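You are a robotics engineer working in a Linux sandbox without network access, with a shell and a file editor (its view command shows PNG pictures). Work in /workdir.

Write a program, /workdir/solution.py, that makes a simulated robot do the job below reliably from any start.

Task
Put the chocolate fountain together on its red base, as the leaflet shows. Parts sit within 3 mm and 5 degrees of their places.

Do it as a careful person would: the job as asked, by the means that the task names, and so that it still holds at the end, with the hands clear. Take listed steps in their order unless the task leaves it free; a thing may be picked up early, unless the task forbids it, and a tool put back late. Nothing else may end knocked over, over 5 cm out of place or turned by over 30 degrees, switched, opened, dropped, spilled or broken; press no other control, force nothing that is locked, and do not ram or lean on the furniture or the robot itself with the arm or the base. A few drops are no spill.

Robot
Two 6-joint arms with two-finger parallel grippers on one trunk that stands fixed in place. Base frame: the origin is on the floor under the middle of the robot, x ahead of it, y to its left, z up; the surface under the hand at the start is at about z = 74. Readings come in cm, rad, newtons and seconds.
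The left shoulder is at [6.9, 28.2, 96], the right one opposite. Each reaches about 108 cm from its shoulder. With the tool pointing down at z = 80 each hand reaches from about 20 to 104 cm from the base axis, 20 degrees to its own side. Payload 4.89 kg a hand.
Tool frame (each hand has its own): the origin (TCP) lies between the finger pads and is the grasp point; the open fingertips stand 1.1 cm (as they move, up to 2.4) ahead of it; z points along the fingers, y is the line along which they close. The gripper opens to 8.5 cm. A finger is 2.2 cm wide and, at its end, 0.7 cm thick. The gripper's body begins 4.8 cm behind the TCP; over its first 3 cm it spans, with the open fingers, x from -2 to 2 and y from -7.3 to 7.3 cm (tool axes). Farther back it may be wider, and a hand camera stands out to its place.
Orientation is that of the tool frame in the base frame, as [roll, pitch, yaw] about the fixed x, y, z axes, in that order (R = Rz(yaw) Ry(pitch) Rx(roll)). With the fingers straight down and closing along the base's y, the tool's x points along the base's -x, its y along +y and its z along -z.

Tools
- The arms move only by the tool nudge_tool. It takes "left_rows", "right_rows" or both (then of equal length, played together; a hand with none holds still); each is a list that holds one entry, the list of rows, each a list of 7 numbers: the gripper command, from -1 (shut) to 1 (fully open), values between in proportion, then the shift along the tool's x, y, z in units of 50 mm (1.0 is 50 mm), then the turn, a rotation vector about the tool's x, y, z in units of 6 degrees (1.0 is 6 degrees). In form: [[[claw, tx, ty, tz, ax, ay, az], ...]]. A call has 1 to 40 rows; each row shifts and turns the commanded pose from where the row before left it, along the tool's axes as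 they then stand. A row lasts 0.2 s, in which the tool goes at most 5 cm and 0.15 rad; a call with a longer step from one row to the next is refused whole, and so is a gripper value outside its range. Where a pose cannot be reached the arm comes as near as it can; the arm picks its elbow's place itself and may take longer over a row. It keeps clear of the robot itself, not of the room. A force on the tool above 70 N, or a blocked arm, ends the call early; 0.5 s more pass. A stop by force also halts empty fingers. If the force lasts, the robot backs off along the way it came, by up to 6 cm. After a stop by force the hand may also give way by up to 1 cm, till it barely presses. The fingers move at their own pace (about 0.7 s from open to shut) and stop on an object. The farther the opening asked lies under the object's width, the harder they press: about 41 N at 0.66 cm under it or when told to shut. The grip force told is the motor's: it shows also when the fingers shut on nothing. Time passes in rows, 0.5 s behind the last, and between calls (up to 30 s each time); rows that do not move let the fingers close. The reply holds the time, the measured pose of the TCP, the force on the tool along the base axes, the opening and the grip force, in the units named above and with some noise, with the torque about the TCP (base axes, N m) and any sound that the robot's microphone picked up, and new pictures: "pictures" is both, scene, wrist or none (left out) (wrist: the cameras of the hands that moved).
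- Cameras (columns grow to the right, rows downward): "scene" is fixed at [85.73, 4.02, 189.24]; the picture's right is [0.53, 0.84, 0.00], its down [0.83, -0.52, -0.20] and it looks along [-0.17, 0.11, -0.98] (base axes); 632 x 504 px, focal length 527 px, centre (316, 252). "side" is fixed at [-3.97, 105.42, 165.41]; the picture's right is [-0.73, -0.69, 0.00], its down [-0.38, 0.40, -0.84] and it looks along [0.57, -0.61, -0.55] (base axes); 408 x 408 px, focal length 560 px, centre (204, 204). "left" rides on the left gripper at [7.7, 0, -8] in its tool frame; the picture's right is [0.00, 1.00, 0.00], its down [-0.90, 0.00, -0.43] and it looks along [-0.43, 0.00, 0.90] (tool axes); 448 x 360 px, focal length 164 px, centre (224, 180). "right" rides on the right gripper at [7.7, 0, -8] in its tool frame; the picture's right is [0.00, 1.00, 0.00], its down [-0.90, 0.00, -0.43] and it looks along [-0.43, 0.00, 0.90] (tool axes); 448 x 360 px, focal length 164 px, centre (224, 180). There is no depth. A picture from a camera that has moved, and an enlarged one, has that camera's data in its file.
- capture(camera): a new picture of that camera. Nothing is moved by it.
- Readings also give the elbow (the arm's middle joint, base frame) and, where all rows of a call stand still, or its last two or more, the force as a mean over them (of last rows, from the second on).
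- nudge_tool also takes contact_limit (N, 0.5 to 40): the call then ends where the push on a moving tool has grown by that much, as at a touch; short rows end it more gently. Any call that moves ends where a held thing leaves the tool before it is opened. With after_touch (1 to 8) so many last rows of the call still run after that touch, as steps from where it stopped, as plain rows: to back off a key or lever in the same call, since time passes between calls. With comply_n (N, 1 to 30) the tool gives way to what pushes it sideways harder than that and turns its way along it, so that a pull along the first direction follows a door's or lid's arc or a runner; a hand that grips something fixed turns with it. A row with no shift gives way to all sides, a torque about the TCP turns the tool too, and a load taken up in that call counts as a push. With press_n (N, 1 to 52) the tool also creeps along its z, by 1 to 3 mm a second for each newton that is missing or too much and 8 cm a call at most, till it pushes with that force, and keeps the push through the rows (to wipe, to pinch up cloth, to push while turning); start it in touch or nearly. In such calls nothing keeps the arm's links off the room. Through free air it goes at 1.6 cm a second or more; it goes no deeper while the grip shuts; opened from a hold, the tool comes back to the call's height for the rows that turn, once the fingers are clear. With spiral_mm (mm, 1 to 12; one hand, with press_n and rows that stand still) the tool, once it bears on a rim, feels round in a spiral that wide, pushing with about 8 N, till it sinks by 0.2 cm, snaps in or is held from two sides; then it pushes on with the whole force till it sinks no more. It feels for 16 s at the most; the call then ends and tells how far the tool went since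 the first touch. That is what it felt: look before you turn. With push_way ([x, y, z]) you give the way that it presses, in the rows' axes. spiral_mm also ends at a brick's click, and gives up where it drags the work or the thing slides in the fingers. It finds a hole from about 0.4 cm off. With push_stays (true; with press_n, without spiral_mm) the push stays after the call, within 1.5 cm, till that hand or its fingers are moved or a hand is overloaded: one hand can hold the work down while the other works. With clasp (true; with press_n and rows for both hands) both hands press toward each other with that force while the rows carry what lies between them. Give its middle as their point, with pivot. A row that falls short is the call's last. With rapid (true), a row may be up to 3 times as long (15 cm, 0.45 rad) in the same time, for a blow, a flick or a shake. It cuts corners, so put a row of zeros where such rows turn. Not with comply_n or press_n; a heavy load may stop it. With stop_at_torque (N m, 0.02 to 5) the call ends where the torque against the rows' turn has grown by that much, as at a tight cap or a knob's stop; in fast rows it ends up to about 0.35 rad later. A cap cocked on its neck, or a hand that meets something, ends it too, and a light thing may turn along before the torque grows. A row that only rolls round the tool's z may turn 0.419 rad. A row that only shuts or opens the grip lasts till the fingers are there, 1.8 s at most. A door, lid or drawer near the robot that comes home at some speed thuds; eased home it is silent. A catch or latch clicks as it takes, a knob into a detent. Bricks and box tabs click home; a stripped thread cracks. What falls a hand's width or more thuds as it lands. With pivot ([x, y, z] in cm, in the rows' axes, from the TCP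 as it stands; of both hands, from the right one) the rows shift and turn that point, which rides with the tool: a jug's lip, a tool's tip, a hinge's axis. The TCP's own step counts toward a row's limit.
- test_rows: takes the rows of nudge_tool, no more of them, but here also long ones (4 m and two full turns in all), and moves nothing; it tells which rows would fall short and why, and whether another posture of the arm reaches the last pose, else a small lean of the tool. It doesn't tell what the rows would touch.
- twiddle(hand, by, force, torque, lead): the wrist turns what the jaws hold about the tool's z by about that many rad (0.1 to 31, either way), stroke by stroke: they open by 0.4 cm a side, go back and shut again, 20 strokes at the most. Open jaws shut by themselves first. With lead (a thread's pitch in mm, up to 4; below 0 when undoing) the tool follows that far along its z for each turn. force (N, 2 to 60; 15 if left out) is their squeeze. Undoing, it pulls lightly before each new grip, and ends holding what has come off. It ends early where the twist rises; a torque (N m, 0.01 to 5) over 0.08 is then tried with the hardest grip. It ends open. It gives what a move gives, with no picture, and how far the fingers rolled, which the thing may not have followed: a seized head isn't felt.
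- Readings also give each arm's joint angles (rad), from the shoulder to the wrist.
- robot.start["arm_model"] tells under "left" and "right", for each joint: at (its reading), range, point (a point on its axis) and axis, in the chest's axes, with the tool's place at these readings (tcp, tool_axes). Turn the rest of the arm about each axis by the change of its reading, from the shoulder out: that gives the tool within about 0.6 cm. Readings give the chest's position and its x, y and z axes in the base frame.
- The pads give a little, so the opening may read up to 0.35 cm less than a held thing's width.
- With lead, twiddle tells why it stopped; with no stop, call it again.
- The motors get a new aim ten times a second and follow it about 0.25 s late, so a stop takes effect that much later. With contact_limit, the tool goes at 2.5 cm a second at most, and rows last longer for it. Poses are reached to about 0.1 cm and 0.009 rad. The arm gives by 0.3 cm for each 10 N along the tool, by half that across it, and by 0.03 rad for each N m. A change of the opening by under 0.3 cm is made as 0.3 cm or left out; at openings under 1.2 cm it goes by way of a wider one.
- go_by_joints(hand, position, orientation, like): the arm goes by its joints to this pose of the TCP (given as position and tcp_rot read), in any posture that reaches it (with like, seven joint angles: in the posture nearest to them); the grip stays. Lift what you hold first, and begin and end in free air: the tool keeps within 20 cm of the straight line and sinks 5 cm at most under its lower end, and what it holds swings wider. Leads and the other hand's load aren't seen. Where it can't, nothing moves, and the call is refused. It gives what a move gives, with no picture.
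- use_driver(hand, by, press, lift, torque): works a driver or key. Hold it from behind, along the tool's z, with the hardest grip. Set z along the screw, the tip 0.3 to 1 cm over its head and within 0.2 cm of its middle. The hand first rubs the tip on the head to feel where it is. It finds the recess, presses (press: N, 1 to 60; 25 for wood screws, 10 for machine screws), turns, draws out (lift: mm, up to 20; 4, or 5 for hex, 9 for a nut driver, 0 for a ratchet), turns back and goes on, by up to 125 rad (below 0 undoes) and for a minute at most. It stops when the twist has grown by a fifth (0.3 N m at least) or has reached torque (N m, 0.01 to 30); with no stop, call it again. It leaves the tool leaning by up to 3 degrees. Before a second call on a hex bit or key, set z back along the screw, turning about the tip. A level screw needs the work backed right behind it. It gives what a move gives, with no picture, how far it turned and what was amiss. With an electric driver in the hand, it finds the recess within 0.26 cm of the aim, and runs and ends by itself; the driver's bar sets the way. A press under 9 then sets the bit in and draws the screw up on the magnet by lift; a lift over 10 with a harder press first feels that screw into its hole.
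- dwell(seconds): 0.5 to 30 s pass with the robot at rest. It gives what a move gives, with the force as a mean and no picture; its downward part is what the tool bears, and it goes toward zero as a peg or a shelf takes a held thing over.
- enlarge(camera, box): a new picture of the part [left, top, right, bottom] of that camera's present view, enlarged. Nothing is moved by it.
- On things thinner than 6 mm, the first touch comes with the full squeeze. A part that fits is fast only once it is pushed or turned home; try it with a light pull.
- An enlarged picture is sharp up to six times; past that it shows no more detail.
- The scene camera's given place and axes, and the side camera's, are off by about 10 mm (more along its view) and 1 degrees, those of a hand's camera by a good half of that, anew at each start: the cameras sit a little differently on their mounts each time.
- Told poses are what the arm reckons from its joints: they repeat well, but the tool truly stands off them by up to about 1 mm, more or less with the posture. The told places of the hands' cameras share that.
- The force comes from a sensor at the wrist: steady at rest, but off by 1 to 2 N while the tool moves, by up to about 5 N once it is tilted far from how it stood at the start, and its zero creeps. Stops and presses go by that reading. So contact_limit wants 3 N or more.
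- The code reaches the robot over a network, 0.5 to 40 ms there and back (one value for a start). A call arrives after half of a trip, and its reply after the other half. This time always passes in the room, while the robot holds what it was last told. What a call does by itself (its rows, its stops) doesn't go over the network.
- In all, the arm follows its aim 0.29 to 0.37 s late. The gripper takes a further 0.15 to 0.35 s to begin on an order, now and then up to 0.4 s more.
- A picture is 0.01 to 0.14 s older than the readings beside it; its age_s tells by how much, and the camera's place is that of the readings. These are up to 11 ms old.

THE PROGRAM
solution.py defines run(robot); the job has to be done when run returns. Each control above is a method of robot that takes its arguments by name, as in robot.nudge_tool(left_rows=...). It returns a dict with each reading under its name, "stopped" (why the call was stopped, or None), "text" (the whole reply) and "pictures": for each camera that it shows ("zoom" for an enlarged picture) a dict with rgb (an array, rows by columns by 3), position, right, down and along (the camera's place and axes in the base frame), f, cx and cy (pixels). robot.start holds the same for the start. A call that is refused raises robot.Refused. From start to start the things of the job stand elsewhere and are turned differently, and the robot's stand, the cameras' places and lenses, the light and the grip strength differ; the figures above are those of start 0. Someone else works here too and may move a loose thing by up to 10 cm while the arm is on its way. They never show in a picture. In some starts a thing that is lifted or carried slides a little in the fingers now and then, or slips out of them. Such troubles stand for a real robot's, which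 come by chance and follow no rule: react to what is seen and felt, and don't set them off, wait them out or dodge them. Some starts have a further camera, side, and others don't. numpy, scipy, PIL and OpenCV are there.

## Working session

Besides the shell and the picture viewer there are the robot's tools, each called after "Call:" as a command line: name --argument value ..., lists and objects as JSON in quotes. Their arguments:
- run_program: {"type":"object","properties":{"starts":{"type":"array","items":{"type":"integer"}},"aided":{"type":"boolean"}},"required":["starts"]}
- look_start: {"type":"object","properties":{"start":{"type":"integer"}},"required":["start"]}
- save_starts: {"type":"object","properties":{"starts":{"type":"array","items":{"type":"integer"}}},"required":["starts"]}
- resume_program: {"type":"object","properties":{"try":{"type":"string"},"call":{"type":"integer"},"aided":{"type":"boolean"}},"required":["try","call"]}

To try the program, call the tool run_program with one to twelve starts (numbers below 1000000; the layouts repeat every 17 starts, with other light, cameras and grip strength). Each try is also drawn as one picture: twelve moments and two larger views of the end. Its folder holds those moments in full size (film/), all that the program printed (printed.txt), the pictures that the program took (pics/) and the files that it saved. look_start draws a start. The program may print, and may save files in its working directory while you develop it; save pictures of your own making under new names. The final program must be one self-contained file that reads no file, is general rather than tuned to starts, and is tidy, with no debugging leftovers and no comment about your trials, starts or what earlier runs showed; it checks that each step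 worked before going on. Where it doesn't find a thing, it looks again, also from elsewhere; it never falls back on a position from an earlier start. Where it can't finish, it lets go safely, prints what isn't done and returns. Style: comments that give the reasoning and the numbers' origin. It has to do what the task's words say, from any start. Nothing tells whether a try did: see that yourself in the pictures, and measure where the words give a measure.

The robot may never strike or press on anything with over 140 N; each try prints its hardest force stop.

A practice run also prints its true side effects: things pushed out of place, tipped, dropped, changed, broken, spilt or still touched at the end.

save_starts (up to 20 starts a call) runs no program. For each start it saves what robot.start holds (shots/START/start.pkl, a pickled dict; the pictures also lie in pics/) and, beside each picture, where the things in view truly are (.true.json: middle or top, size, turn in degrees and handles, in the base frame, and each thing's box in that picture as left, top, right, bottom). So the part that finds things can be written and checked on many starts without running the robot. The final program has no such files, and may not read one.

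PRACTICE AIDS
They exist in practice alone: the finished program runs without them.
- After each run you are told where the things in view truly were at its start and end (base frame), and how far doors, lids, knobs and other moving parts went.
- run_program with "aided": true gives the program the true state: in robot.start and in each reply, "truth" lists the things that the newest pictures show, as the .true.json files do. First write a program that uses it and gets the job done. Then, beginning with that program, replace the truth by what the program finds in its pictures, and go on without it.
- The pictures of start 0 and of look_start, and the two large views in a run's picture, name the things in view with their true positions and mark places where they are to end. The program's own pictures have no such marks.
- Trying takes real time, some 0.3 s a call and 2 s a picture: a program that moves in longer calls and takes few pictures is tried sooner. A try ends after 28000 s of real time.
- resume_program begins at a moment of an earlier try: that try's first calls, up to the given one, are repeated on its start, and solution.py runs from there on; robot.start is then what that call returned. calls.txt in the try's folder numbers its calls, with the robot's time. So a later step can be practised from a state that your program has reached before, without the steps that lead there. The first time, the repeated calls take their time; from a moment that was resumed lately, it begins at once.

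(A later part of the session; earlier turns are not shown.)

```bash
cd /workdir; cat src/40_hand.py src/50_bench.py
```

```text
BACK_OFF = 9.0          # a grip is looked at from this far


def backed_off(tool, by=BACK_OFF):
    """Halfway between up and backward: the fingers part from the thing, and the camera sees it."""
    return tool.shifted(by * unit(UP - tool.z))


class Mishap(Exception):
    """A step did not work out; the part is looked for and tried again."""


class Hand(Arm):
    """One arm of the robot.  pose: where the tool is.  aim: where it was last told to be."""

    def __init__(self, robot, name):
        super().__init__(name, robot.start)
        self.robot = robot
        self.read(robot.start)
        self.aim, self.asked, self.gape = self.pose, OPEN, OPEN
        self.camera = Camera(robot, name, self)
        self.load, self.held = None, None       # the thing in the fingers, and its pose in the tool
        self.thinnest = 0.0                     # an opening under this is not the load's
        # Beside the table's front corner the arm hides nothing from the fixed camera.
        self.rest = Pose([30, 62 * self.side, 112], turn(0.7 * self.side * UP) @ np.diag([-1, 1, -1]))

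    def read(self, reply):
        def reading(key):
            return np.array(reply[f"{self.name}_{key}"])

        self.pose = Pose(reading("position"), Rotation.from_euler("xyz", reading("tcp_rot")).as_matrix())
        self.q = np.delete(reading("joint angles"), 2)
        self.opening, self.force = float(reading("opening")), reading("wrist_force")

    def follow(self, poses, **options):
        """Pass through the poses, one row each.  Returns why the robot stopped early, or None."""
        for first in range(0, len(poses), 40):
            aims = [self.aim, *poses[first:first + 40]]
            steps = [before.inverse() @ after for before, after in zip(aims, aims[1:])]
            rows = [[2 * self.asked / OPEN - 1, *(step.p / 5).tolist(),
                     *(turn_vector(step.R) / np.radians(6)).tolist()] for step in steps]
            reply = self.robot.nudge_tool(**{f"{self.name}_rows": [rows]}, pictures="none", **options)
            self.aim = aims[-1]
            self.read(reply)
            far, askew = self.pose.gap(self.aim)
            stopped = reply["stopped"] or ("it fell short" if far > 1.5 or askew > 0.1 else None)
            if stopped:
                self.aim = self.pose
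            if self.load:
                self.check_load(stopped or "")
            if stopped:
                return stopped
        return None

    def take(self, thing):
        self.load, self.held = thing, self.pose.inverse() @ thing.pose
        # Each guide is at least 0.6 thinner than the part's thinnest wall.
        self.thinnest = min(self.opening, 2 * min(thing.walls)[0]) - 0.6

    def check_load(self, stopped):
        """Carry the load's pose along.  If it is lost, the fingers may now be on its guide instead."""
        load = self.load
        load.pose = self.pose @ self.held
        if "left the tool" in stopped or self.opening < self.thinnest:
            load.pose, load.fell = None, True
            self.let_go()
            raise Mishap(f"the {load.name} slipped out of the fingers")

    def straight(self, goal, step=2.0, **options):
        """Go in a straight line; two still rows let the arm, which follows 0.3 s late, settle."""
        far, askew = self.aim.gap(goal)
        count = int(max(far / step, askew / 0.07)) + 1
        return self.follow([self.aim.toward(goal, (k + 1) / count) for k in range(count)] + [goal] * 2,
                           **options)

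    def by_joints(self, corners):
        """Go from one set of joint angles to the next, easing in and out."""
        q = np.vstack([np.linspace(a, b, 60) for a, b in zip(corners, corners[1:])])
        tools = self.frames(q)[0]
        shifts = np.linalg.norm(np.diff(tools.p, axis=0), axis=1)
        turns = np.linalg.norm(turn_vector(tools.R[1:] @ tools.R[:-1].transpose(0, 2, 1)), axis=1)
        pace = 0.75 if self.load else 0.9       # of the 5 cm and 0.15 rad that a row may take
        rows = np.r_[0, np.cumsum(np.maximum(shifts / 5, turns / 0.15) / pace + 1e-9)]
        count = int(rows[-1]) + 3
        speeds = np.minimum(np.minimum(np.arange(count) + 1, count - np.arange(count)), 3)
        marks = rows[-1] * np.cumsum(speeds) / speeds.sum()
        tools = self.frames(np.transpose([np.interp(marks, rows, joint) for joint in q.T]))[0]
        # The model and the readings differ by a hair; the first row takes that up.
        stopped = self.follow([tools[k] for k in range(count)] + [tools[-1]] * 2)
        if stopped:
            raise Mishap(f"the {self.name} arm stopped on its way: {stopped}")

    def set_opening(self, opening):
        self.asked = opening
        self.follow([self.aim])

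    def let_go(self):
        """Open as wide as on the way in, and back off, slowly at first."""
        self.load = None
        self.set_opening(self.gape)
        self.straight(backed_off(self.aim, 2.0), 0.7)
        self.straight(backed_off(self.aim, BACK_OFF - 2.0))
# ---------------------------------------------------------------------------------------------
# Keeping track of the things
# ---------------------------------------------------------------------------------------------

# Support of a thing that counts as seen.  Chrome mirrors the wood, which can make half of an outline
# vanish, so less will do where it is expected.  Bare wood or a wrong thing gives 0.1 to 0.4.
SURE, FAINT, GONE = 0.55, 0.43, 0.3
BY_SIZE = ("basin", "base", "large tier", "medium tier", "small tier", "column", "crown", "auger")


class Bench:
    """The table with its things, and the looking that keeps their poses true."""

    def __init__(self, robot):
        self.things = make_things()
        self.hands = [Hand(robot, "left"), Hand(robot, "right")]
        self.scene = Camera(robot, "scene")
        self.board = None

    def floor(self, points, rim=0.0):
        """Height of the board or table under points; rim widens the board."""
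        on_board = (np.abs(self.board.into(points)[..., :2]) < BOARD_HALF + rim).all(-1)
        return np.where(on_board, BOARD, TABLE)

    def table(self, step, rim=0.0):
        """A grid of points on the table and board, this far from the table's edge."""
        x, y = (np.arange(low + rim, high - rim, step) for low, high in zip(TABLE_FROM, TABLE_TO))
        points = self.board.out(np.stack(np.meshgrid(x, y, 0.0), -1)[:, :, 0])
        return np.dstack([points[..., :2], self.floor(points)])

    def others(self, *but):
        return [(thing.shape, thing.pose) for thing in self.things.values()
                if thing.pose and thing not in but]

    def covers(self):
        """The arms, as things that hide."""
        balls = [hand.balls(hand.q, hand_balls(hand.opening)) for hand in self.hands]
        return [(Balls(centres[0], radii), Pose([0, 0, 0])) for centres, radii, _ in balls]

    def measure(self, camera, thing, expected, spread):
        """Enlarge the place where a thing is expected.  Returns its pose and the support of that."""
        covers, others = self.covers(), self.others(thing)
        shown = camera.view(covers=covers).edges(thing.shape, expected, others, 1.5)[0]
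        picture = camera.picture(covers, shown, 0.5 + 2 * spread[0]) if len(shown) > 10 else None
        if picture is None:
            return expected, 0.0
        return pin_down(picture, thing.shape, expected, spread, others)

    def props(self, thing, pose):
        """What could bear the thing: its gap to the nearest other one, and its height over the board."""
        balls = thing.shape.balls()
        centres = pose.out(balls[:, :3])
        gap = min(((other.distance(place.into(centres)) - balls[:, 3]).min()
                   for other, place in self.others(thing)), default=np.inf)
        return gap, pose.out(thing.shape.hull())[:, 2].min() - BOARD

    def settled(self, thing, pose, camera):
        """A picture tells a thing's direction best; take its distance from the top that it rests on."""
        def slid(pose):
            hull = pose.out(shape.hull(24))
            return pose.shifted((self.floor(hull, -0.8) - hull[:, 2]).max() * sight / sight[2])

        shape, lean = thing.shape, angle(pose.z, UP)
        rest = min(thing.rests, key=lambda rest: abs(rest - lean))
        sight = pose.out(shape.middle) - camera.view().pose.p
        gap, height = self.props(thing, pose)
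        # The fixed camera tells a distance only to some 2 cm; there an odd lean has to show a prop.
        propped = gap < 0.7 if camera.hand else gap < 2.5 and thing.fell and abs(rest - lean) > 0.15
        grounded = height < 4 and not propped
        flat = abs(rest - lean) < 0.025
        if grounded:
            pose = slid(slid(pose))
            hull = pose.out(shape.hull(24))
            foot = hull[hull[:, 2] < hull[:, 2].min() + 1.2]
            # A ring shows its lean well, a long part does not.  Across the board's edge it may have any.
            flat |= shape.height > 8 and np.ptp([self.floor(foot, rim) for rim in (-0.5, 0.5)]) == 0
        if flat:
            pose = posed(shape, pose.out(shape.middle),
                         np.sin(rest) * unit(pose.z * [1, 1, 0]) + np.cos(rest) * UP, pose)
        return slid(pose) if grounded else pose

    def colours(self, picture):
        """Masks of what is neither wood nor board, and of pale paper, by the colours in this light."""
        warm, red = warmth(picture)
        points = self.table(2.0, 3.0)
        points = points[picture.shows(picture.project(points))]
        board, wood = points[points[:, 2] == BOARD], points[points[:, 2] == TABLE]
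        blue = np.percentile(picture.sample(warm, board), 30) if len(board) > 30 else -0.45
        brown, bright = (np.median(picture.sample(image, wood)) if len(wood) > 30 else usual
                         for image, usual in ((warm, 0.55), (red, 220)))
        share = (warm - blue) / (brown - blue)
        foreign = (share > 0.25) & ((share < 0.75) | (red < 0.65 * bright))
        return foreign, (share > 0.3) & (share < 0.85) & (red > 0.55 * bright)

    def unexplained(self, picture):
        """A mask of the picture without the things whose places are known."""
        free = np.ones(picture.size[::-1], np.uint8)
        for shape, pose in self.others():
            hull = pose.out(shape.hull())
            hull = hull[picture.pose.into(hull)[:, 2] > 3]
            if len(hull) > 2:
                outline = cv2.convexHull(np.int32(picture.project(hull) + 0.5))
                cv2.fillConvexPoly(free, outline, 0)
                cv2.polylines(free, [outline], True, 0, 3)
        return free

    def patches(self, picture):
        """For each foreign patch in a wide picture: a close-up, and the table's spots behind it."""
        # Thin lines of mixed colour, as along the board's edge, are no things.
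        foreign = cv2.morphologyEx(self.colours(picture)[0] * self.unexplained(picture),
                                   cv2.MORPH_OPEN, np.ones((3, 3), np.uint8))
        grid = self.table(0.5, 2.0)
        marked = picture.shows(picture.project(grid)) & (picture.sample(foreign, grid) > 0)
        for arm, _ in picture.covers:
            marked[marked] = ~arm.hides(grid[marked], picture.pose.p)
        marked = cv2.morphologyEx(np.uint8(marked), cv2.MORPH_OPEN, np.ones((2, 2), np.uint8))
        # Fill in the bores, and the sides that mirror the wood.
        marked = cv2.dilate(marked, np.ones((3, 3), np.uint8))
        marked = cv2.morphologyEx(marked, cv2.MORPH_CLOSE, cv2.getStructuringElement(2, (7, 7)))
        count, labels = cv2.connectedComponents(marked)
        patches = [grid[labels == label] for label in range(1, count)]
        patches = sorted((spots for spots in patches if len(spots) > 30), key=len)[-14:]
        patches = [(picture.camera.picture(picture.covers, spots, 5.0), spots) for spots in patches]
        return [(close_up, spots) for close_up, spots in patches if close_up]

    def search(self, picture, things, leasts=(SURE, FAINT)):
        """Look for the lost ones of these things, the largest first, on the table in a wide picture."""
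        patches = [] if all(thing.pose for thing in things) else self.patches(picture)
        for least, thing in product(leasts, things):
            if thing.pose:
                continue
            free = self.unexplained(picture)
            patches = [(close_up, spots[picture.sample(free, spots) > 0]) for close_up, spots in patches]
            if thing.name == "auger" and not thing.fell:
                # The thin auger is told best by the white disc that it stands on.
                both = self.identify(patches, Thing("auger on its stand", Auger(on_stand=True)), least)
                if both:
                    self.things["stand"].pose, thing.pose = both, both.shifted(0.6 * UP)
            thing.pose = thing.pose or self.identify(patches, thing, least)
        return patches

    def identify(self, patches, thing, least):
        """The pose of the thing at rest in one of these patches, or None."""
        guesses = []
        for (close_up, spots), lean in product(patches, thing.rests):
            if len(spots) > 15 and (thing.fell or lean < OVERTURNED):
                sights = spots - close_up.pose.p
                middles = spots + thing.shape.level(lean) * sights / sights[:, 2:]
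                guesses += [(score - 0.1 * (lean > 0 and not thing.fell), pose, close_up.camera)
                            for score, pose in sweep(close_up, thing.shape, lean, middles)]
        return self.confirm(thing, guesses, least)

    def confirm(self, thing, guesses, least):
        """The best of these (score, pose, camera), each checked in a picture of its own; or None."""
        best, most = None, least
        for _, guess, camera in sorted(guesses, key=lambda guess: -guess[0])[:6]:
            pose, support = self.measure(camera, thing, guess, (0.5, 1.2, 0.1))
            # A few edges of a mostly hidden thing can be met by chance.
            support *= min(1.0, 2 * camera.view(covers=self.covers()).share(thing.shape, pose, self.others(thing)))
            # The leaflet's drawings fit well too, but only by a part that would float in the air.
            gap, height = self.props(thing, pose)
            if support > most and not (thing.fell and gap > 1.2 and height > 4):
                best, most = self.settled(thing, pose, camera), support
            if most > SURE + 0.07 and not thing.fell:    # upside down it looks much the same
                break
        return best
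```

```bash
cd /workdir; cat src/60_plan.py
```

```text
# ---------------------------------------------------------------------------------------------
# Planning grips and ways
# ---------------------------------------------------------------------------------------------

DOWN = np.diag([1.0, -1.0, -1.0])       # a tool pointing down, its camera toward x
SPINS = Pose(np.zeros((24, 3)), turn(np.radians(np.arange(0, 360, 15))[:, None] * UP))
LIFT = 5.0              # straight up after a grip: the auger's peg is 2 cm long
CRUISE = 95.0           # the tallest loose part ends at 92.6
CARRY = 82.0            # the flat ones end at 80

# tool: the tool's pose in the thing's frame.  width: of the wall that it holds.
Grip = namedtuple("Grip", "tool width cost")


def grips(thing, flipped=False):
    """Ways to hold a thing by its walls, from along its axis to across it; flipped, from below."""
    # A long part is best seen, and hangs best, in line with the tool.  For a ring a lean of
    # 45 degrees puts the camera on its axis, to look through it at what it goes on.
    top = thing.shape.height
    best = 0.0 if top > 8 else np.radians(45)
    frame = Pose(top * UP, DOWN) if flipped else Pose([0, 0, 0])
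    for rank, (radius, low, high) in enumerate(thing.walls):
        if flipped:
            low, high = top - high, top - low
        for lean in np.radians(np.arange(-110, 111, 10)):       # above zero the camera is on top
            axes = turn([0, -lean, 0]) @ DOWN
            # The tips reach past the axis, by less on a wall so thin that they would meet the table.
            past = min(1.1, 0.55 * radius) if abs(lean) > 0.5 else 1.1
            # The pad's lowest corner (it is 2.2 wide) stays 0.25 above the wall's foot.
            height = max((low + high) / 2, low + 0.25 + past * abs(np.cos(lean)) + 1.1 * abs(np.sin(lean)))
            place = height * UP - (fingertip(2 * radius) - past) * axes[:, 2]
            yield Grip(frame @ Pose(place, axes), 2 * radius, 0.3 * rank + 0.8 * abs(lean - best))


def brim_grips(thing):
    """Ways to pinch an overturned tier's wall just inside its rim."""
    slope = 0.35 + 0.055 * thing.shape.radius       # the wider the tier, the flatter its wall
    wall = Pose([thing.shape.radius - 0.15, 0, 0], turn([0, -slope, 0])) @ Pose(0.5 * UP)
    for side, slant in product((-1, 1), np.radians(np.arange(-70, 71, 10))):
        axes = turn([slant, 0, 0]) @ turn(side * np.pi / 2 * UP)
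        yield Grip(wall @ Pose((0.7 - fingertip(0.5)) * axes[:, 2], axes), 0.6, abs(slant))


def end_grips(thing):
    """Ways to hold the lying crown by its two ends, for where there is no room beside it."""
    height = thing.shape.height
    for side, past in product((-1, 1), (0.5, -0.7)):
        axes = turn([0, -np.pi / 2, 0]) @ turn(side * np.pi / 2 * UP)
        yield Grip(Pose(thing.shape.middle + (past - fingertip(height)) * axes[:, 2], axes), height, 1 - past)


def gape(grip):
    """The opening for coming and going: 1 cm to spare on each side."""
    return min(grip.width + 2.0, OPEN)


class Planner(Bench):
    def gaps(self, hand, q, balls, obstacles, floor=True):
        """For each row of joint angles: the least gap, beyond the room to keep, to the obstacles."""
        centres, radii, keep = hand.balls(q, balls)
        gaps = np.full(centres.shape[:2], 50.0)
        if floor:
            beside = (np.abs(self.board.into(centres)[..., :2]) - BOARD_HALF - 0.5).max(-1)
            gaps = np.minimum(centres[..., 2] - TABLE, np.maximum(centres[..., 2] - BOARD, beside))
        for shape, pose in obstacles:
            gaps = np.minimum(gaps, shape.distance(pose.into(centres)))
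        return (gaps - radii - keep).min(1)

    def strangers(self, hand, *but):
        """The things, and the other arm's hand and forearm at rest, as obstacles for this hand."""
        other = self.hands[hand is self.hands[0]]
        centres = np.vstack([other.rest.out(np.outer([-2, -12, -22, -32], UP)),
                             other.frames(other.joints(other.rest)[0])[1][0, :9:2]])
        obstacles = self.others(*but) + [(Balls(centres, 11.0), Pose([0, 0, 0]))]
        if any(thing.fell and not thing.pose for thing in self.things.values()):
            # Till a fallen part is found, it may stick out of the basin anywhere.
            obstacles.append((Balls(np.outer([12, 20], UP), 12.0), self.things["base"].pose))
        return obstacles

    def stance(self, hand, thing, grip, pose, rise, like=None):
        """The best (cost, tool pose) for this grip on the thing at pose, or None.

        The open hand has to come and go, and the shut one to go straight up by rise.
        """
        across = unit(np.cross(pose.z, UP + [1e-3, 0, 0]))      # so that one spin closes level
        tools = Pose(pose.p, np.c_[np.cross(across, pose.z), across, pose.z]) @ SPINS @ grip.tool
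        ways = ([backed_off(tools, by) for by in (0, 1.5, 4, BACK_OFF)]
                + [tools.shifted(by * UP) for by in np.linspace(0, rise, 4)])
        q, slack = map(np.array, zip(*map(hand.joints, ways)))
        # The fingers should close about level, lest the thing lie on one of them; on a brim they cannot.
        slack, tilt = slack.min(0), np.abs(tools.R[:, 2, 1]) * (grip.width > 1)
        fit_for = np.flatnonzero((slack > 0) & (tilt < 0.8))
        # The part and the stack that it goes on are measured closely; the rest less so.
        near = [thing] + [other for other in self.things.values() if other.seated and other.pose
                          and np.linalg.norm((other.pose.p - pose.p)[:2]) < 2]
        stack, itself = [(other.shape, other.pose) for other in near[1:]], [(thing.shape, pose)]
        wide, shut = hand_balls(gape(grip)), hand_balls(grip.width + 0.3)
        if hand.load is thing:
            itself = []
        checks = [(0, shut, stack + itself), (0, wide, stack + itself), (1, wide, stack + itself),
                  (2, wide, stack + itself), (5, shut, stack), (6, shut, stack), (7, shut, stack)]
        for way, balls, obstacles in checks:
            if len(fit_for):
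                fit_for = fit_for[self.gaps(hand, q[way, fit_for], balls, obstacles) > 0]
        if not len(fit_for):
            return None
        gaps = self.gaps(hand, q[[0, 2, 3, 5, 7]][:, fit_for].reshape(-1, 6), wide,
                         self.strangers(hand, *near), False).reshape(5, -1).min(0)
        behind_pads = self.gaps(hand, q[0, fit_for], wide[wide[:, 4] > 0.2], stack + itself)
        costs = 0.0 if like is None else np.linalg.norm(tools.R[fit_for] - like.R, axis=(1, 2))
        costs += (2.0 * np.exp(-gaps / 0.8) + np.exp(-behind_pads / 0.4)
                 + 0.6 * np.exp(-slack[fit_for] / 0.15) + tilt[fit_for]
                 + 0.08 * np.abs(q[0, fit_for] - hand.q)[:, 3:].sum(1)
                 + 0.02 * np.maximum(-hand.side * pose.p[1], 0) + 99 * (gaps < 0.1))
        return (costs.min(), tools[fit_for[costs.argmin()]]) if costs.min() < 99 else None

    def holds(self, thing, pose, rise, choices):
        """The cost of each of the choices (hand, grip) that can hold the thing at pose."""
        costs = {}
        for hand, grip in choices:
            # Held far from its middle, a lying part swings down between the pads; not so the light auger.
            lever = abs(grip.tool.p[2] - thing.shape.middle[2]) * np.sin(angle(pose.z, UP))
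            stance = (lever < 5.0 or thing.name == "auger") and self.stance(hand, thing, grip, pose, rise)
            if stance:
                costs[hand, grip] = stance[0] + 0.25 * lever
        return costs

    def seat_of(self, thing):
        seat = SEATS[thing.name]
        return Pose(self.things[seat.guide].pose.p + seat.height * UP)

    def clearing(self, thing):
        """How far a thing has to go straight up before it may go sideways."""
        way = self.seat_of(thing).p - thing.pose.p
        on_stack = np.linalg.norm(way[:2]) < 2.5
        return max(LIFT, on_stack * (way[2] + SEATS[thing.name].free + 2.0))

    def resting_places(self, thing):
        """Poses in which the thing could be put down: a list for each open spot, the handiest first."""
        shape = thing.shape
        leans = thing.righting if thing.overturned else [lean for lean in thing.rests if lean < OVERTURNED]
        axes = [np.sin(lean) * heading(way) + np.cos(lean) * UP
                for lean in leans for way in np.radians(np.arange(0, 360, 30 if lean else 360))]
        spots = self.table(2.0, 12.0).reshape(-1, 3)
        room = np.min([other.distance(pose.into(spots + 2 * UP)) for other, pose in self.others(thing)], 0)
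        # Clear of the board's edge, of the other things, and of the robot's trunk.
        level = self.floor(spots, shape.reach + 1.5) == self.floor(spots, -shape.reach - 1.5)
        free = level & (room > shape.radius + 2.0) & (spots[:, 0] > 42)
        spots, room = spots[free], room[free]
        merit = np.minimum(room, 16) - 0.25 * np.hypot(spots[:, 0] - 62, spots[:, 1] - 0.5 * thing.middle[1])
        for spot in spots[best_apart(spots, merit, 8, 12.0)]:
            yield [posed(shape, spot + shape.level(angle(axis, UP)) * UP, axis) for axis in axes]

    def plan(self, thing, taken=None):
        """The hand and the grip to take a thing with, and a stopover unless that grip can seat it.

        taken: the (hand, grip) that it already hangs in; then it is the stopover that is wanted.
        """
        def cheapest(first, second):
            return min(((first[choice] + second[choice] + choice[1].cost, choice)
                        for choice in first if choice in second), key=lambda item: item[0],
                       default=(np.inf, None))

        choices = list(product(self.hands, grips(thing)))
        goal = self.holds(thing, self.seat_of(thing), SEATS[thing.name].free + 2.0, choices)
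        if thing.overturned:
            choices += product(self.hands, brim_grips(thing) if "tier" in thing.name else grips(thing, True))
        if thing.name == "crown":
            choices += product(self.hands, end_grips(thing))
        start = {taken: 0.0} if taken else self.holds(thing, thing.pose, self.clearing(thing), choices)
        best = (*cheapest(start, goal), None)
        for count, poses in enumerate(self.resting_places(thing) if start and best[1] is None else ()):
            for pose in poses if count < 3 or best[1] is None else ():
                cost, choice = cheapest(start, self.holds(thing, pose, LIFT, start))
                if cost < best[0]:
                    # An overturned part may take two stopovers, so any step toward upright will do.
                    cost += (2 * angle(pose.z, UP) if thing.overturned
                             else cheapest(self.holds(thing, pose, LIFT, goal), goal)[0])
                    if cost < best[0]:
                        best = cost, choice, pose
        if best[1] is None:
            raise Mishap(f"no hand can take the {thing.name} to its seat")
        return (*best[1], best[2])

    def filling(self, hand):
        """The balls of the hand and of what it holds."""
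        balls = hand_balls(hand.opening)
        if hand.load:
            load = hand.load.shape.balls()
            balls = np.vstack([balls, np.c_[hand.held.out(load[:, :3]), load[:, 3:]]])
        return balls

    def route(self, hand, goal):
        """The corners, as joint angles, of a clear way to the goal: up, across and down."""
        balls, obstacles = self.filling(hand), self.strangers(hand, hand.load)
        first, last = hand.joints(hand.aim)[0], hand.joints(goal)[0]
        ends = self.gaps(hand, np.array([first, last]), balls, obstacles)

        def cost(way):
            """Its length, with narrow places counted many times over."""
            q = np.vstack([np.linspace(a, b, 16) for a, b in zip(way, way[1:])])
            tools, gaps = hand.frames(q)[0], self.gaps(hand, q, balls, obstacles)
            # Near its ends a way may be as narrow as it is there.
            needed = np.minimum.reduce([np.full(len(q), 1.5)] + [
                end - 0.3 + 0.1 * np.linalg.norm(tools.p - pose.p, axis=1)
                for end, pose in zip(ends, (hand.aim, goal))])
            steps = np.linalg.norm(np.diff(tools.p, axis=0), axis=1)
            price = 1 + 20 * np.exp(-np.maximum(gaps, 0) / 1.5)
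            if hand.load:       # should it fall, the lower the better
                price += 0.15 * ((tools @ hand.held @ Pose(hand.load.shape.middle)).p[:, 2] - TABLE)
            return steps @ price[1:] + 1e6 * (gaps < needed).any()

        def raised(pose, height):
            """With all of the hand above height: straight up, or aside if room or reach demand it."""
            rise = max(height - (pose.out(balls[:, :3])[:, 2] - balls[:, 3]).min(), 0)
            asides = np.vstack([np.outer([0, 4, 8, 14, 20], unit(hand.shoulder - pose.p)),
                                5 * heading(np.arange(6) * np.pi / 3)])
            q, slack = hand.joints(Pose(pose.p + rise * UP + asides, np.tile(pose.R, (len(asides), 1, 1))))
            start = hand.joints(pose)[0]
            return min(q[slack > -0.05], key=lambda top: cost([start, top]), default=start)

        heights = [CARRY, CARRY + 6] * bool(hand.load) + [CRUISE, CRUISE + 8, CRUISE + 16, CRUISE + 26]
        ups, downs = ([raised(pose, height) for height in heights] for pose in (hand.aim, goal))
        ways = [[first, up, down, last] for up in ups for down in downs]
        ways += [[first, up, (up + down) / 2 - [0, 0.3, 0, 0, 0, 0], down, last] for up, down in zip(ups, downs)]
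        back = (hand.aim.p - goal.p) * [1, 1, 0]
        if np.linalg.norm(back) < 16:
            ways.append([first, last])
        if hand.load:
            # To a high goal a load may stay low, and rise beside the stack.
            for far in (9, 14, 19):
                beside = goal.shifted(min(far, np.linalg.norm(back)) * unit(back))
                low = beside.shifted(min(hand.frames(ups[0])[0].p[0, 2] - goal.p[2], 0) * UP)
                (high, low), slack = hand.joints(Pose([beside.p, low.p], [goal.R] * 2))
                if slack.min() > 0:
                    ways += [[first, ups[0], high, last], [first, ups[0], low, high, last]]
        best = min(ways, key=cost)
        if cost(best) > 1e6:
            raise Mishap(f"the {hand.name} arm has no clear way")
        return best

    def go(self, hand, goal, before_descent=None):
        """Move a hand through free air, the other one being out of the way."""
        for other in self.hands:
            if other is not hand and goal is not hand.rest:
                self.go(other, other.rest)
        far, askew = hand.aim.gap(goal)
        if far > 0.3 or askew > 0.02:
            way = self.route(hand, goal)
            if before_descent and len(way) > 2:
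                hand.by_joints(way[:-1])
                before_descent()
                way = way[-2:]
            hand.by_joints(way)
```

```bash
cd /workdir; cat src/65_survey.py
```

```text
# ---------------------------------------------------------------------------------------------
# Looking round
# ---------------------------------------------------------------------------------------------

# How far a thing may be from where it is expected: sideways, in height (cm) and in lean (rad).
CLOSE, NEAR, FAR = (0.25, 0.25, 0.03), (0.6, 0.6, 0.08), (1.5, 1.0, 0.08)

# told: the camera's pose as the robot tells it.  seen: the thing's pose in the camera's frame.
Sighting = namedtuple("Sighting", "camera told thing seen")


def adjust(sightings, base):
    """Set the cameras' mounts and the things' poses so that the sightings agree.

    Returns each sighting's misfit, in units of what is usual.
    """
    cameras = list({sighting.camera: None for sighting in sightings})
    things = list({sighting.thing: None for sighting in sightings})

    def unpack(x):
        poses = Pose(x[0::2], turn(x[1::2]))
        return ({camera: poses[i] for i, camera in enumerate(cameras)},
                {thing: poses[-1 - i].shifted(thing.middle) for i, thing in enumerate(things)})

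    def misfits(x):
        mounts, middles = unpack(x.reshape(-1, 3))
        rows = []
        for camera, told, thing, seen in sightings:
            due = (told @ mounts[camera]).inverse() @ middles[thing]
            middle = seen.out(thing.shape.middle)
            off, sight = due.p - middle, unit(middle)
            # The direction to a thing is told better than its distance, and better from near.
            across, along, lean = (0.06, 0.15, 0.008) if camera.hand else (0.1, 1.5, 0.04)
            rows.append(np.r_[np.cross(sight, off) / across, sight @ off / along, (due.z - seen.z) / lean])
        return np.array(rows)

    def all_misfits(x):
        mounts, middles = unpack(x.reshape(-1, 3))
        # The mounts are off by about 1 cm and 1 degree; the base stands flat on the board.
        usual = np.tile([2.0, 2.0, 2.0, 0.03, 0.03, 0.03], len(cameras)), np.full(6 * len(things), 50.0)
        flat = middles.get(base, Pose(base.middle))
        return np.r_[misfits(x).ravel(), x / np.concatenate(usual), flat.z[:2] / 0.003,
                     (flat.p[2] - BOARD - base.shape.middle[2]) / 0.06]

    x = np.zeros(6 * (len(cameras) + len(things)))
    for loss in ("soft_l1", "cauchy"):
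        x = least_squares(all_misfits, x, loss=loss, f_scale=1.5, x_scale="jac", max_nfev=40).x
    worst = np.abs(misfits(x)).max(1)
    mounts, middles = unpack(x.reshape(-1, 3))
    for camera, mount in mounts.items():
        camera.mount = mount
    for thing, middle in middles.items():
        thing.pose = posed(thing.shape, middle.p, middle.z)
    return worst


class Surveyor(Planner):
    looks = 0       # counts the searches by hand, so that each one is made from other places

    def stack(self):
        return [thing for thing in self.things.values() if thing.seated]

    def loose(self):
        return [self.things[name] for name in BY_SIZE if not self.things[name].seated]

    def shift_stack(self, by):
        for thing in self.stack():
            thing.pose = thing.pose.shifted(by * [1, 1, 0])

    def find_stack(self, cameras):
        """Look for the stack within a shove's length of its place, by its widest part."""
        widest = max(self.stack(), key=lambda thing: thing.shape.radius)
        grid = np.mgrid[-11:11:0.4, -11:11:0.4, 0:1].reshape(3, -1).T + widest.middle
        for camera in cameras:
            picture = camera.picture(self.covers(), grid, widest.shape.radius)
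            for _, guess in sweep(picture, widest.shape, 0.0, grid) if picture else []:
                shift = guess.p - widest.pose.p
                self.shift_stack(shift)
                pose, support = self.measure(camera, widest, widest.pose, (0.5, 0.2, 0.01))
                self.shift_stack(pose.p - widest.pose.p if support > SURE else -shift)
                if support > SURE:
                    return True
        return False

    def park(self):
        for hand in self.hands:
            self.go(hand, hand.rest)

    def map_table(self, picture):
        self.board = find_board(picture)
        if self.board is None:
            raise Mishap("the board is not to be seen")
        leaflet = self.things["leaflet"]
        leaflet.pose = find_leaflet(picture, leaflet.shape, self.colours(picture)[1], self.board)

    def survey(self):
        """With the arms out of the way, check every thing's place and look for the lost ones."""
        self.park()
        picture = self.scene.picture(self.covers())
        if self.find_stack([self.scene]):
            # Only the part that went on last can have been knocked off by itself.
            last = self.stack()[-1]
            if last.name in SEATS and self.measure(self.scene, last, last.pose, CLOSE)[1] < GONE:
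                last.pose, last.seated, last.fell = None, False, True
        for thing in self.loose():
            if thing.pose and self.measure(self.scene, thing, thing.pose, CLOSE)[1] < SURE:
                thing.pose = None
            # It may have fallen on to its guide.  A long part would show end on there, and be mistaken.
            if thing.fell and not thing.pose and thing.shape.height < 8:
                pose, support = self.measure(self.scene, thing, self.seat_of(thing).shifted(UP), (0.6, 2.5, 0.1))
                thing.pose = pose if support > SURE + 0.1 else None
        self.search(picture, [thing for thing in self.loose() if not thing.fell])
        self.search(picture, self.loose(), [SURE + 0.07])

    def look_for(self, thing):
        """Look for a part with the hands' cameras: at the stack, then over each half of the table.

        Having fallen it may lie on or against other things, at any lean.
        """
        thing.pose, thing.fell = None, True
        self.looks += 1
        around = np.mgrid[-11:11:0.5, -11:11:0.5, 0:1].reshape(3, -1).T
        tops = [top.middle - UP + around[np.linalg.norm(around, axis=1) < top.shape.radius + 2]
                for top in self.stack()[1:] or self.stack() if top.shape.radius > 4]
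        hands = self.hands[::-1] if self.looks % 2 else self.hands
        places = [(hand, tops[-1].mean(0) + thing.shape.middle, tops) for hand in hands]
        places += [(hand, self.board.out([0, 35 * hand.side, 0]), []) for hand in hands]
        for hand, target, tops in places:
            tools = self.viewpoints(hand, target, 3)
            if not tools:
                continue
            self.go(hand, tools[self.looks % 3])
            picture = hand.camera.picture(self.covers())
            patches = self.search(picture, [thing], [SURE + 0.07])
            for spots in tops:
                frame = np.vstack([spots, spots + thing.shape.height * UP])
                patches.append((hand.camera.picture(picture.covers, frame, 4.0), spots))
            guesses = []
            for close_up, spots in patches if not thing.pose else ():
                if close_up and len(spots) > 15:
                    close_up.rub_out(self.others())
                    guesses += [(*guess, hand.camera) for guess in scatter(close_up, thing.shape, spots)]
            thing.pose = thing.pose or self.confirm(thing, guesses, SURE)
            if thing.pose:
                return
        raise Mishap(f"the {thing.name} is not to be seen")

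    def viewpoints(self, hand, target, count=5):
        """Poses of the tool, turned as differently as may be, from which the camera sees the target."""
        leans = np.array([(x, y, 0) for x in (-0.4, 0, 0.4) for y in (-0.4, 0, 0.4)])
        axes = (SPINS.R[:, None] @ turn(leans) @ DOWN).reshape(-1, 3, 3)
        cameras = Pose(np.zeros((len(axes), 3)), axes) @ hand.camera.on_tool
        for far in (30, 35, 40, 45, 50):        # the nearest that leaves some choice
            places = target - far * cameras.z - cameras.p
            places[:, 2] = np.maximum(places[:, 2], CRUISE + 5)
            q, slack = hand.joints(Pose(places, axes))
            free = ((slack > 0.1) & (np.abs(q[:, 5]) < 1.3)
                    & (self.gaps(hand, q, hand_balls(OPEN), self.strangers(hand)) > 3))
            if free.sum() >= 10:
                break
        else:
            return []
        tools, q = Pose(places[free], axes[free]), q[free]
        chosen = [np.abs(q - hand.q).sum(1).argmin()]
        while len(chosen) < count:
            apart = np.linalg.norm(tools.R[:, None] - tools.R[chosen], axis=(2, 3))
            apart += 1.5 * np.linalg.norm(tools.z[:, None] - tools.z[chosen], axis=2)
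            chosen.append(apart.min(1).argmax())
        return [tools[i] for i in sorted(chosen, key=lambda i: q[i, 5] * np.sign(-q[chosen[0], 5]))]

    def calibrate(self):
        """Learn how the cameras truly sit, by looking at the three largest things from all sides."""
        def sight(camera):
            for thing in marks:
                pose, support = self.measure(camera, thing, thing.pose, FAR)
                if support > SURE:
                    view = camera.view()
                    sightings.append(Sighting(camera, view.told, thing, view.pose.inverse() @ pose))

        self.park()
        picture = self.scene.picture(self.covers())
        self.map_table(picture)
        base, marks, sightings = self.things["base"], [self.things[name] for name in BY_SIZE[:3]], []
        for thing in marks:
            thing.pose = None
        self.search(picture, marks)
        if not all(thing.pose for thing in marks):
            raise Mishap("the base, the basin or the large tier is not to be seen")
        sight(self.scene)
        for hand in self.hands:
            for tool in self.viewpoints(hand, base.middle):
                self.go(hand, tool)
                sight(hand.camera)
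        misfits = adjust(sightings, base)
        self.map_table(picture)     # anew, now that the fixed camera's true place is known
        for hand in self.hands:
            views = {sighting.told.p.tobytes() for sighting, misfit in zip(sightings, misfits)
                     if sighting.camera is hand.camera and misfit < 4}
            if len(views) < 4:
                raise Mishap(f"the {hand.name} camera's views do not agree")

    def see(self, hand, thing, spreads):
        """The pose of a thing in the hand's camera, sought ever farther from where it was."""
        best, most = None, FAINT
        for spread in spreads:
            pose, support = self.measure(hand.camera, thing, thing.pose, spread)
            middle = pose.out(thing.shape.middle)
            if support > (most if np.linalg.norm((middle - thing.middle)[:2]) < 0.6 else SURE):
                best, most = posed(thing.shape, middle, pose.z, thing.pose), support
            if most > SURE:
                break
        if best is None:
            raise Mishap(f"the {hand.name} hand does not see the {thing.name}")
        return best if thing is hand.load else self.settled(thing, best, hand.camera)

    def check_neighbours(self, hand, goal, but):
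        """Anything that a shove of 10 cm could have put in the hand's way must still be in its place."""
        covers = self.covers()
        for thing in self.loose():
            if not thing.pose or thing is but or self.gaps(
                    hand, hand.joints(goal)[0], self.filling(hand), [(thing.shape, thing.pose)], False) > 10:
                continue
            shares = {camera: camera.view(covers=covers).share(thing.shape, thing.pose, self.others(thing))
                      for camera in (hand.camera, self.scene)}
            cameras = [camera for camera, share in shares.items() if share > 0.6]
            if cameras and all(self.measure(camera, thing, thing.pose, NEAR)[1] < GONE for camera in cameras):
                raise Mishap(f"the {thing.name} has been moved")
```

```bash
cd /workdir; cat src/70_job.py
```

```text
# ---------------------------------------------------------------------------------------------
# The job
# ---------------------------------------------------------------------------------------------

TOUCH = 4.0     # N: the force reading is off by up to 2 N while the tool moves
TRIES = 10      # for each part


class Job(Surveyor):
    def __init__(self, robot):
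        super().__init__(robot)
        self.setbacks = 0       # since a part was last taken up or seated
        # A picture that makes no sense can also upset the arithmetic.
        self.troubles = Mishap, robot.Refused, ValueError

    def begin(self):
        if self.board is None:
            # The hands start well above all the parts, and their way to the rest leads upward.
            for hand in self.hands:
                hand.by_joints([hand.q, hand.joints(hand.rest)[0]])
        self.calibrate()
        self.things["base"].seated = True
        self.survey()

    def fetch(self, hand, thing, grip):
        """Take a thing up, unless a close look shows that it is on its seat or wants another grip."""
        rise = self.clearing(thing)
        tool = self.stance(hand, thing, grip, thing.pose, rise)[1]
        self.go(hand, backed_off(tool), lambda: self.check_neighbours(hand, tool, thing))
        hand.gape = gape(grip)
        hand.set_opening(hand.gape)
        thing.pose = self.see(hand, thing, (NEAR, FAR))
        if thing.fell:      # from afar its two ends may have been mixed up
            poses = thing.pose, posed(thing.shape, thing.middle, -thing.pose.z)
            thing.pose = self.confirm(thing, [(0, pose, hand.camera) for pose in poses], SURE) or thing.pose
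        stance = self.stance(hand, thing, grip, thing.pose, rise, tool)
        if self.sits(thing) or stance is None:
            self.setbacks = 0
            return
        tool, planned = stance[1], thing.pose
        self.go(hand, backed_off(tool))
        hand.straight(backed_off(tool, 3.5))
        # A last look from near, which also shows if it has been moved meanwhile.
        thing.pose = self.see(hand, thing, (CLOSE, NEAR))
        tool = thing.pose @ planned.inverse() @ tool
        hand.straight(backed_off(tool, 2.7))
        if hand.straight(tool, 0.5, contact_limit=2 * TOUCH):
            hand.straight(backed_off(tool, 3.5))
            raise Mishap(f"the fingers met something on the way to the {thing.name}")
        hand.set_opening(0.0)
        if abs(hand.opening - grip.width) > min(0.6, grip.width - 0.05):
            hand.let_go()
            raise Mishap(f"the fingers did not close on the {thing.name}")
        hand.take(thing)
        self.setbacks = 0
        if hand.straight(hand.aim.shifted(rise * UP), 1.0):
            raise Mishap(f"the {thing.name} did not come up")

    def see_load(self, hand):
        """Measure how the load sits in the fingers."""
        load = hand.load
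        try:
            load.pose = self.see(hand, load, (CLOSE, (0.5, 0.5, 0.2)))
        except Mishap:
            # It may have slid between the pads, swung about the line that joins them, or nestled to them.
            moves = np.random.default_rng(0).uniform(-1, 1, (80000, 6)) * [2.0, 0.3, 2.0, 0.3, 2.0, 0.0]
            poses = hand.pose @ Pose(moves[:, :3], turn(moves[:, 3:])) @ hand.held
            load.pose = shortlist(hand.camera.picture(self.covers()), load.shape,
                                  (poses @ Pose(load.shape.middle)).p, poses.z,
                                  (0.3, 0.3, 0.5 / load.shape.reach), 100)[0][1]
            load.pose = self.see(hand, load, (NEAR, FAR))
        hand.held = hand.pose.inverse() @ load.pose

    def see_guide(self, hand, spread):
        """Measure where the load has to go on; that part's height and plumb axis are known."""
        seat = SEATS[hand.load.name]
        guide, entry = self.things[seat.guide], (seat.height + seat.tight + seat.mouth) * UP
        pose, support = self.measure(hand.camera, guide, guide.pose, (spread, 0.1, 0.003))
        shift = pose.out(entry) - guide.pose.out(entry)
        # Past the load little of it shows, so an unexpected shift needs better support.
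        seen = support > SURE + 0.15 * (np.linalg.norm(shift[:2]) > 1.7 * spread)
        if seen:
            self.shift_stack(shift)
        return seen

    def lookout(self, hand, hover):
        """The pose at or beside hover from which the load hides least of its guide."""
        load, guide = hand.load, self.things[SEATS[hand.load.name].guide]
        asides = np.vstack([far * heading(np.arange(8) * np.pi / 4) for far in (4, 8, 12)] + [0 * UP])
        fingers, balls, obstacles = hand_balls(hand.opening), self.filling(hand), self.strangers(hand, load)

        def share(aside):
            tool = hover.shifted(aside)
            q, slack = hand.joints(tool)
            if aside.any() and (slack < 0 or self.gaps(hand, q, balls, obstacles) < 1.0):
                return -1.0
            view = hand.camera.view(tool, [(Balls(fingers[:, :3], fingers[:, 3]), tool)])
            return view.share(guide.shape, guide.pose, self.others(load, guide) + [(load.shape, tool @ hand.held)])

        shares = np.array([share(aside) for aside in asides])
        merits = shares / max(shares.max(), 0.01) - 0.04 * np.linalg.norm(asides, axis=1)
        return hover.shifted(asides[merits.argmax()])

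    def to_seat(self, load):
        """The way from the mouth of the load's bore to where that will be on the seat."""
        mouth = SEATS[load.name].mouth * UP
        return self.seat_of(load).out(mouth) - load.pose.out(mouth)

    def steer(self, hand, height, aside=0.0, step=2.0, **options):
        """Take the load to this height over its seat.

        The arm stays a steady millimetre or so off its aim, so the step is reckoned from the readings.
        """
        return hand.straight(hand.aim.shifted(self.to_seat(hand.load) + aside + height * UP), step, **options)

    def line_up(self, hand, height):
        """Look at the load and its guide, and bring it plumb over that, at this height over its seat."""
        load = hand.load
        for _ in range(4):
            self.see_load(hand)
            self.see_guide(hand, 0.15)
            way, lean = self.to_seat(load), angle(load.pose.z, UP)
            if lean > 0.3:
                break
            if lean > 0.012 or np.linalg.norm(way[:2]) > 0.2 or height + way[2] > -0.5:
                # The arm ends most exactly after a straight stretch, so all else comes before that.
                plumb = hand.aim.turned(swing(load.pose.z, UP), load.pose.out(SEATS[load.name].mouth * UP))
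                if hand.straight(plumb.shifted(way + (height + 0.8) * UP), 1.5):
                    break
            if lean < 0.04 and np.linalg.norm(way[:2]) < 0.4 and not self.steer(hand, height):
                return
        raise Mishap(f"the {load.name} does not come in line with its seat")

    def slide_on(self, hand):
        """Lower the load through the narrow part of its way.  If it bears on the rim, try beside."""
        load, tight = hand.load, SEATS[hand.load.name].tight
        rings = [far * heading(np.arange(count) * 2 * np.pi / count) for far, count in ((0.1, 6), (0.2, 10))]
        for aside in np.vstack([0 * UP, *rings]):
            if aside.any():
                self.steer(hand, tight + 1.2, aside)
                self.steer(hand, tight + 0.5, aside)
            free = hand.force
            # The arm gives, so going 3.5 mm too far presses with no more than some 15 N.
            if self.steer(hand, tight - 0.35, aside, 0.5):
                break
            if (hand.force - free)[2] < TOUCH:
                down = hand.aim.shifted(self.to_seat(load)[2] * UP)
                if not (hand.straight(down.shifted(0.4 * UP), 0.45, contact_limit=2 * TOUCH)
                        or hand.straight(down.shifted(-0.8 * UP), 0.2, contact_limit=TOUCH)):
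                    raise Mishap(f"the {load.name} meets no seat")
                if self.to_seat(load)[2] > -0.4:
                    return
            # An early touch may also mean that the load has slid in the fingers.
            self.see_load(hand)
            if self.to_seat(load)[2] > -0.3:
                return
        raise Mishap(f"the {load.name} does not go down on its seat")

    def seat(self, hand, tool):
        """Put the load on its seat, which takes the tool to about this pose, and see that it sits."""
        thing, seat = hand.load, SEATS[hand.load.name]
        self.go(hand, self.lookout(hand, tool.shifted((seat.free + 2.8) * UP)))
        if not (self.see_guide(hand, 0.3) or self.see_guide(hand, 1.0)):
            self.find_stack([hand.camera, self.scene])
            raise Mishap(f"the {seat.guide} was not where it had been")
        self.line_up(hand, seat.free + 2.0)
        if self.steer(hand, seat.tight + 1.3, 0.0, 0.5, contact_limit=TOUCH):
            raise Mishap(f"the {thing.name} caught on something")
        self.line_up(hand, seat.tight + 0.5)
        self.slide_on(hand)
        hand.let_go()
        thing.pose = self.see(hand, thing, (CLOSE, NEAR))
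        if not self.sits(thing):
            raise Mishap(f"the {thing.name} does not sit right")

    def sits(self, thing):
        """Count the thing as seated if it is seen at its seat.

        The guides leave it 1 mm of play; if it has caught on one, it stands over 1 cm too high.
        """
        off = thing.middle - self.seat_of(thing).out(thing.shape.middle)
        if np.linalg.norm(off[:2]) < 0.35 and abs(off[2]) < 0.5 and angle(thing.pose.z, UP) < np.radians(4):
            thing.pose, thing.seated, self.setbacks = self.seat_of(thing).shifted(off * [1, 1, 0]), True, 0
        return thing.seated

    def put_down(self, hand, grip, pose):
        thing = hand.load
        tool = self.stance(hand, thing, grip, pose, LIFT)[1]
        self.go(hand, tool.shifted(LIFT * UP), lambda: self.check_neighbours(hand, tool, thing))
        self.see_load(hand)
        # Make up for its turning in the fingers, unless the wrist would then meet the table.
        exact = posed(thing.shape, pose.out(thing.shape.middle), pose.z, thing.pose) @ hand.held.inverse()
        if self.gaps(hand, hand.joints(exact)[0], hand_balls(hand.opening), self.others(thing)) > 0:
            tool = exact
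        hand.straight(tool.shifted(LIFT * UP))
        hand.straight(tool.shifted(-0.8 * UP), 0.3, contact_limit=TOUCH)
        if grip.width < 1:
            self.leave_brim(hand)
        hand.let_go()
        if min(abs(angle(pose.z, UP) - rest) for rest in thing.rests) < 0.01:
            thing.pose = self.see(hand, thing, (NEAR, FAR))
        else:
            self.survey()       # it has tipped over

    def leave_brim(self, hand):
        """Opened, the lower finger still bears a pinched brim: slope it by 45 degrees and draw it out low."""
        place = hand.aim.p + 5.0 * unit((hand.aim.p - hand.load.middle) * [1, 1, 0])
        place[2] = self.floor(place, 3.0) + 4.5
        sloped = swing(hand.aim.z, unit(unit(hand.aim.z * [1, 1, 0]) - UP)) @ hand.aim.R
        hand.load = None
        hand.set_opening(hand.gape)
        hand.straight(Pose(place, sloped), 0.7, contact_limit=3 * TOUCH)

    def set_down_by_touch(self, hand):
        above = hand.load.pose.out(hand.load.shape.hull())[:, 2].min() - TABLE
        hand.straight(hand.aim.shifted(-(above + 3.0) * UP), 0.45, contact_limit=TOUCH)
        hand.let_go()

    def work_on(self, thing):
        """Take a part as far toward its seat as one grip allows."""
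        if thing.name == "base":
            return self.begin()
        if not any(hand.load for hand in self.hands):
            # If it keeps failing, the fixed camera may be mistaken; the hands take turns with it.
            if not thing.pose or self.setbacks in range(2, TRIES, 2):
                self.look_for(thing)
            hand, grip, _ = self.plan(thing)
            self.fetch(hand, thing, grip)
        for hand in self.hands:
            if hand.load:
                self.see_load(hand)
                grip = Grip(hand.held.inverse(), hand.opening, 0.0)
                stance = self.stance(hand, thing, grip, self.seat_of(thing), SEATS[thing.name].free + 2.0)
                if stance and self.setbacks < 3:
                    self.seat(hand, stance[1])
                else:
                    self.put_down(*self.plan(thing, (hand, grip)))

    def recover(self):
        """After a mishap: lift a load clear of the stack, or else look round afresh."""
        self.setbacks += 1
        for hand in self.hands:
            if hand.load and self.setbacks < 5:
                hand.straight(hand.aim.shifted(self.clearing(hand.load) * UP), 0.5, contact_limit=3 * TOUCH)
                return
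            if hand.load:
                self.set_down_by_touch(hand)
        if self.stack():
            self.survey()

    def to_do(self):
        return [self.things[name] for name in ("base", *SEATS) if not self.things[name].seated]

    def assemble(self):
        """Work on the first part that is not in place, till none is left or it has had its tries."""
        tries, troubled = Counter(), False
        while self.to_do() and tries[self.to_do()[0]] < TRIES:
            tries[self.to_do()[0]] += 1
            try:
                if troubled:
                    self.recover()
                troubled = False
                self.work_on(self.to_do()[0])
                if not self.to_do():
                    self.survey()       # the last look, with the hands clear
            except self.troubles as mishap:
                print(f"Setback: {mishap}.")
                troubled = True

    def withdraw(self):
        """Set down by touch what is still held, and get the hands clear."""
        for hand in self.hands:
            if hand.load:
                self.set_down_by_touch(hand)
        self.park()


def run(robot):
    job = Job(robot)
    job.assemble()
    try:
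        job.withdraw()
    except job.troubles as mishap:
        print(f"The hands may not be clear: {mishap}.")
    missing = ", ".join(thing.name for thing in job.to_do() if thing.name in SEATS)
    print(f"Not in place: {missing}." if missing else "The fountain is put together.")
```

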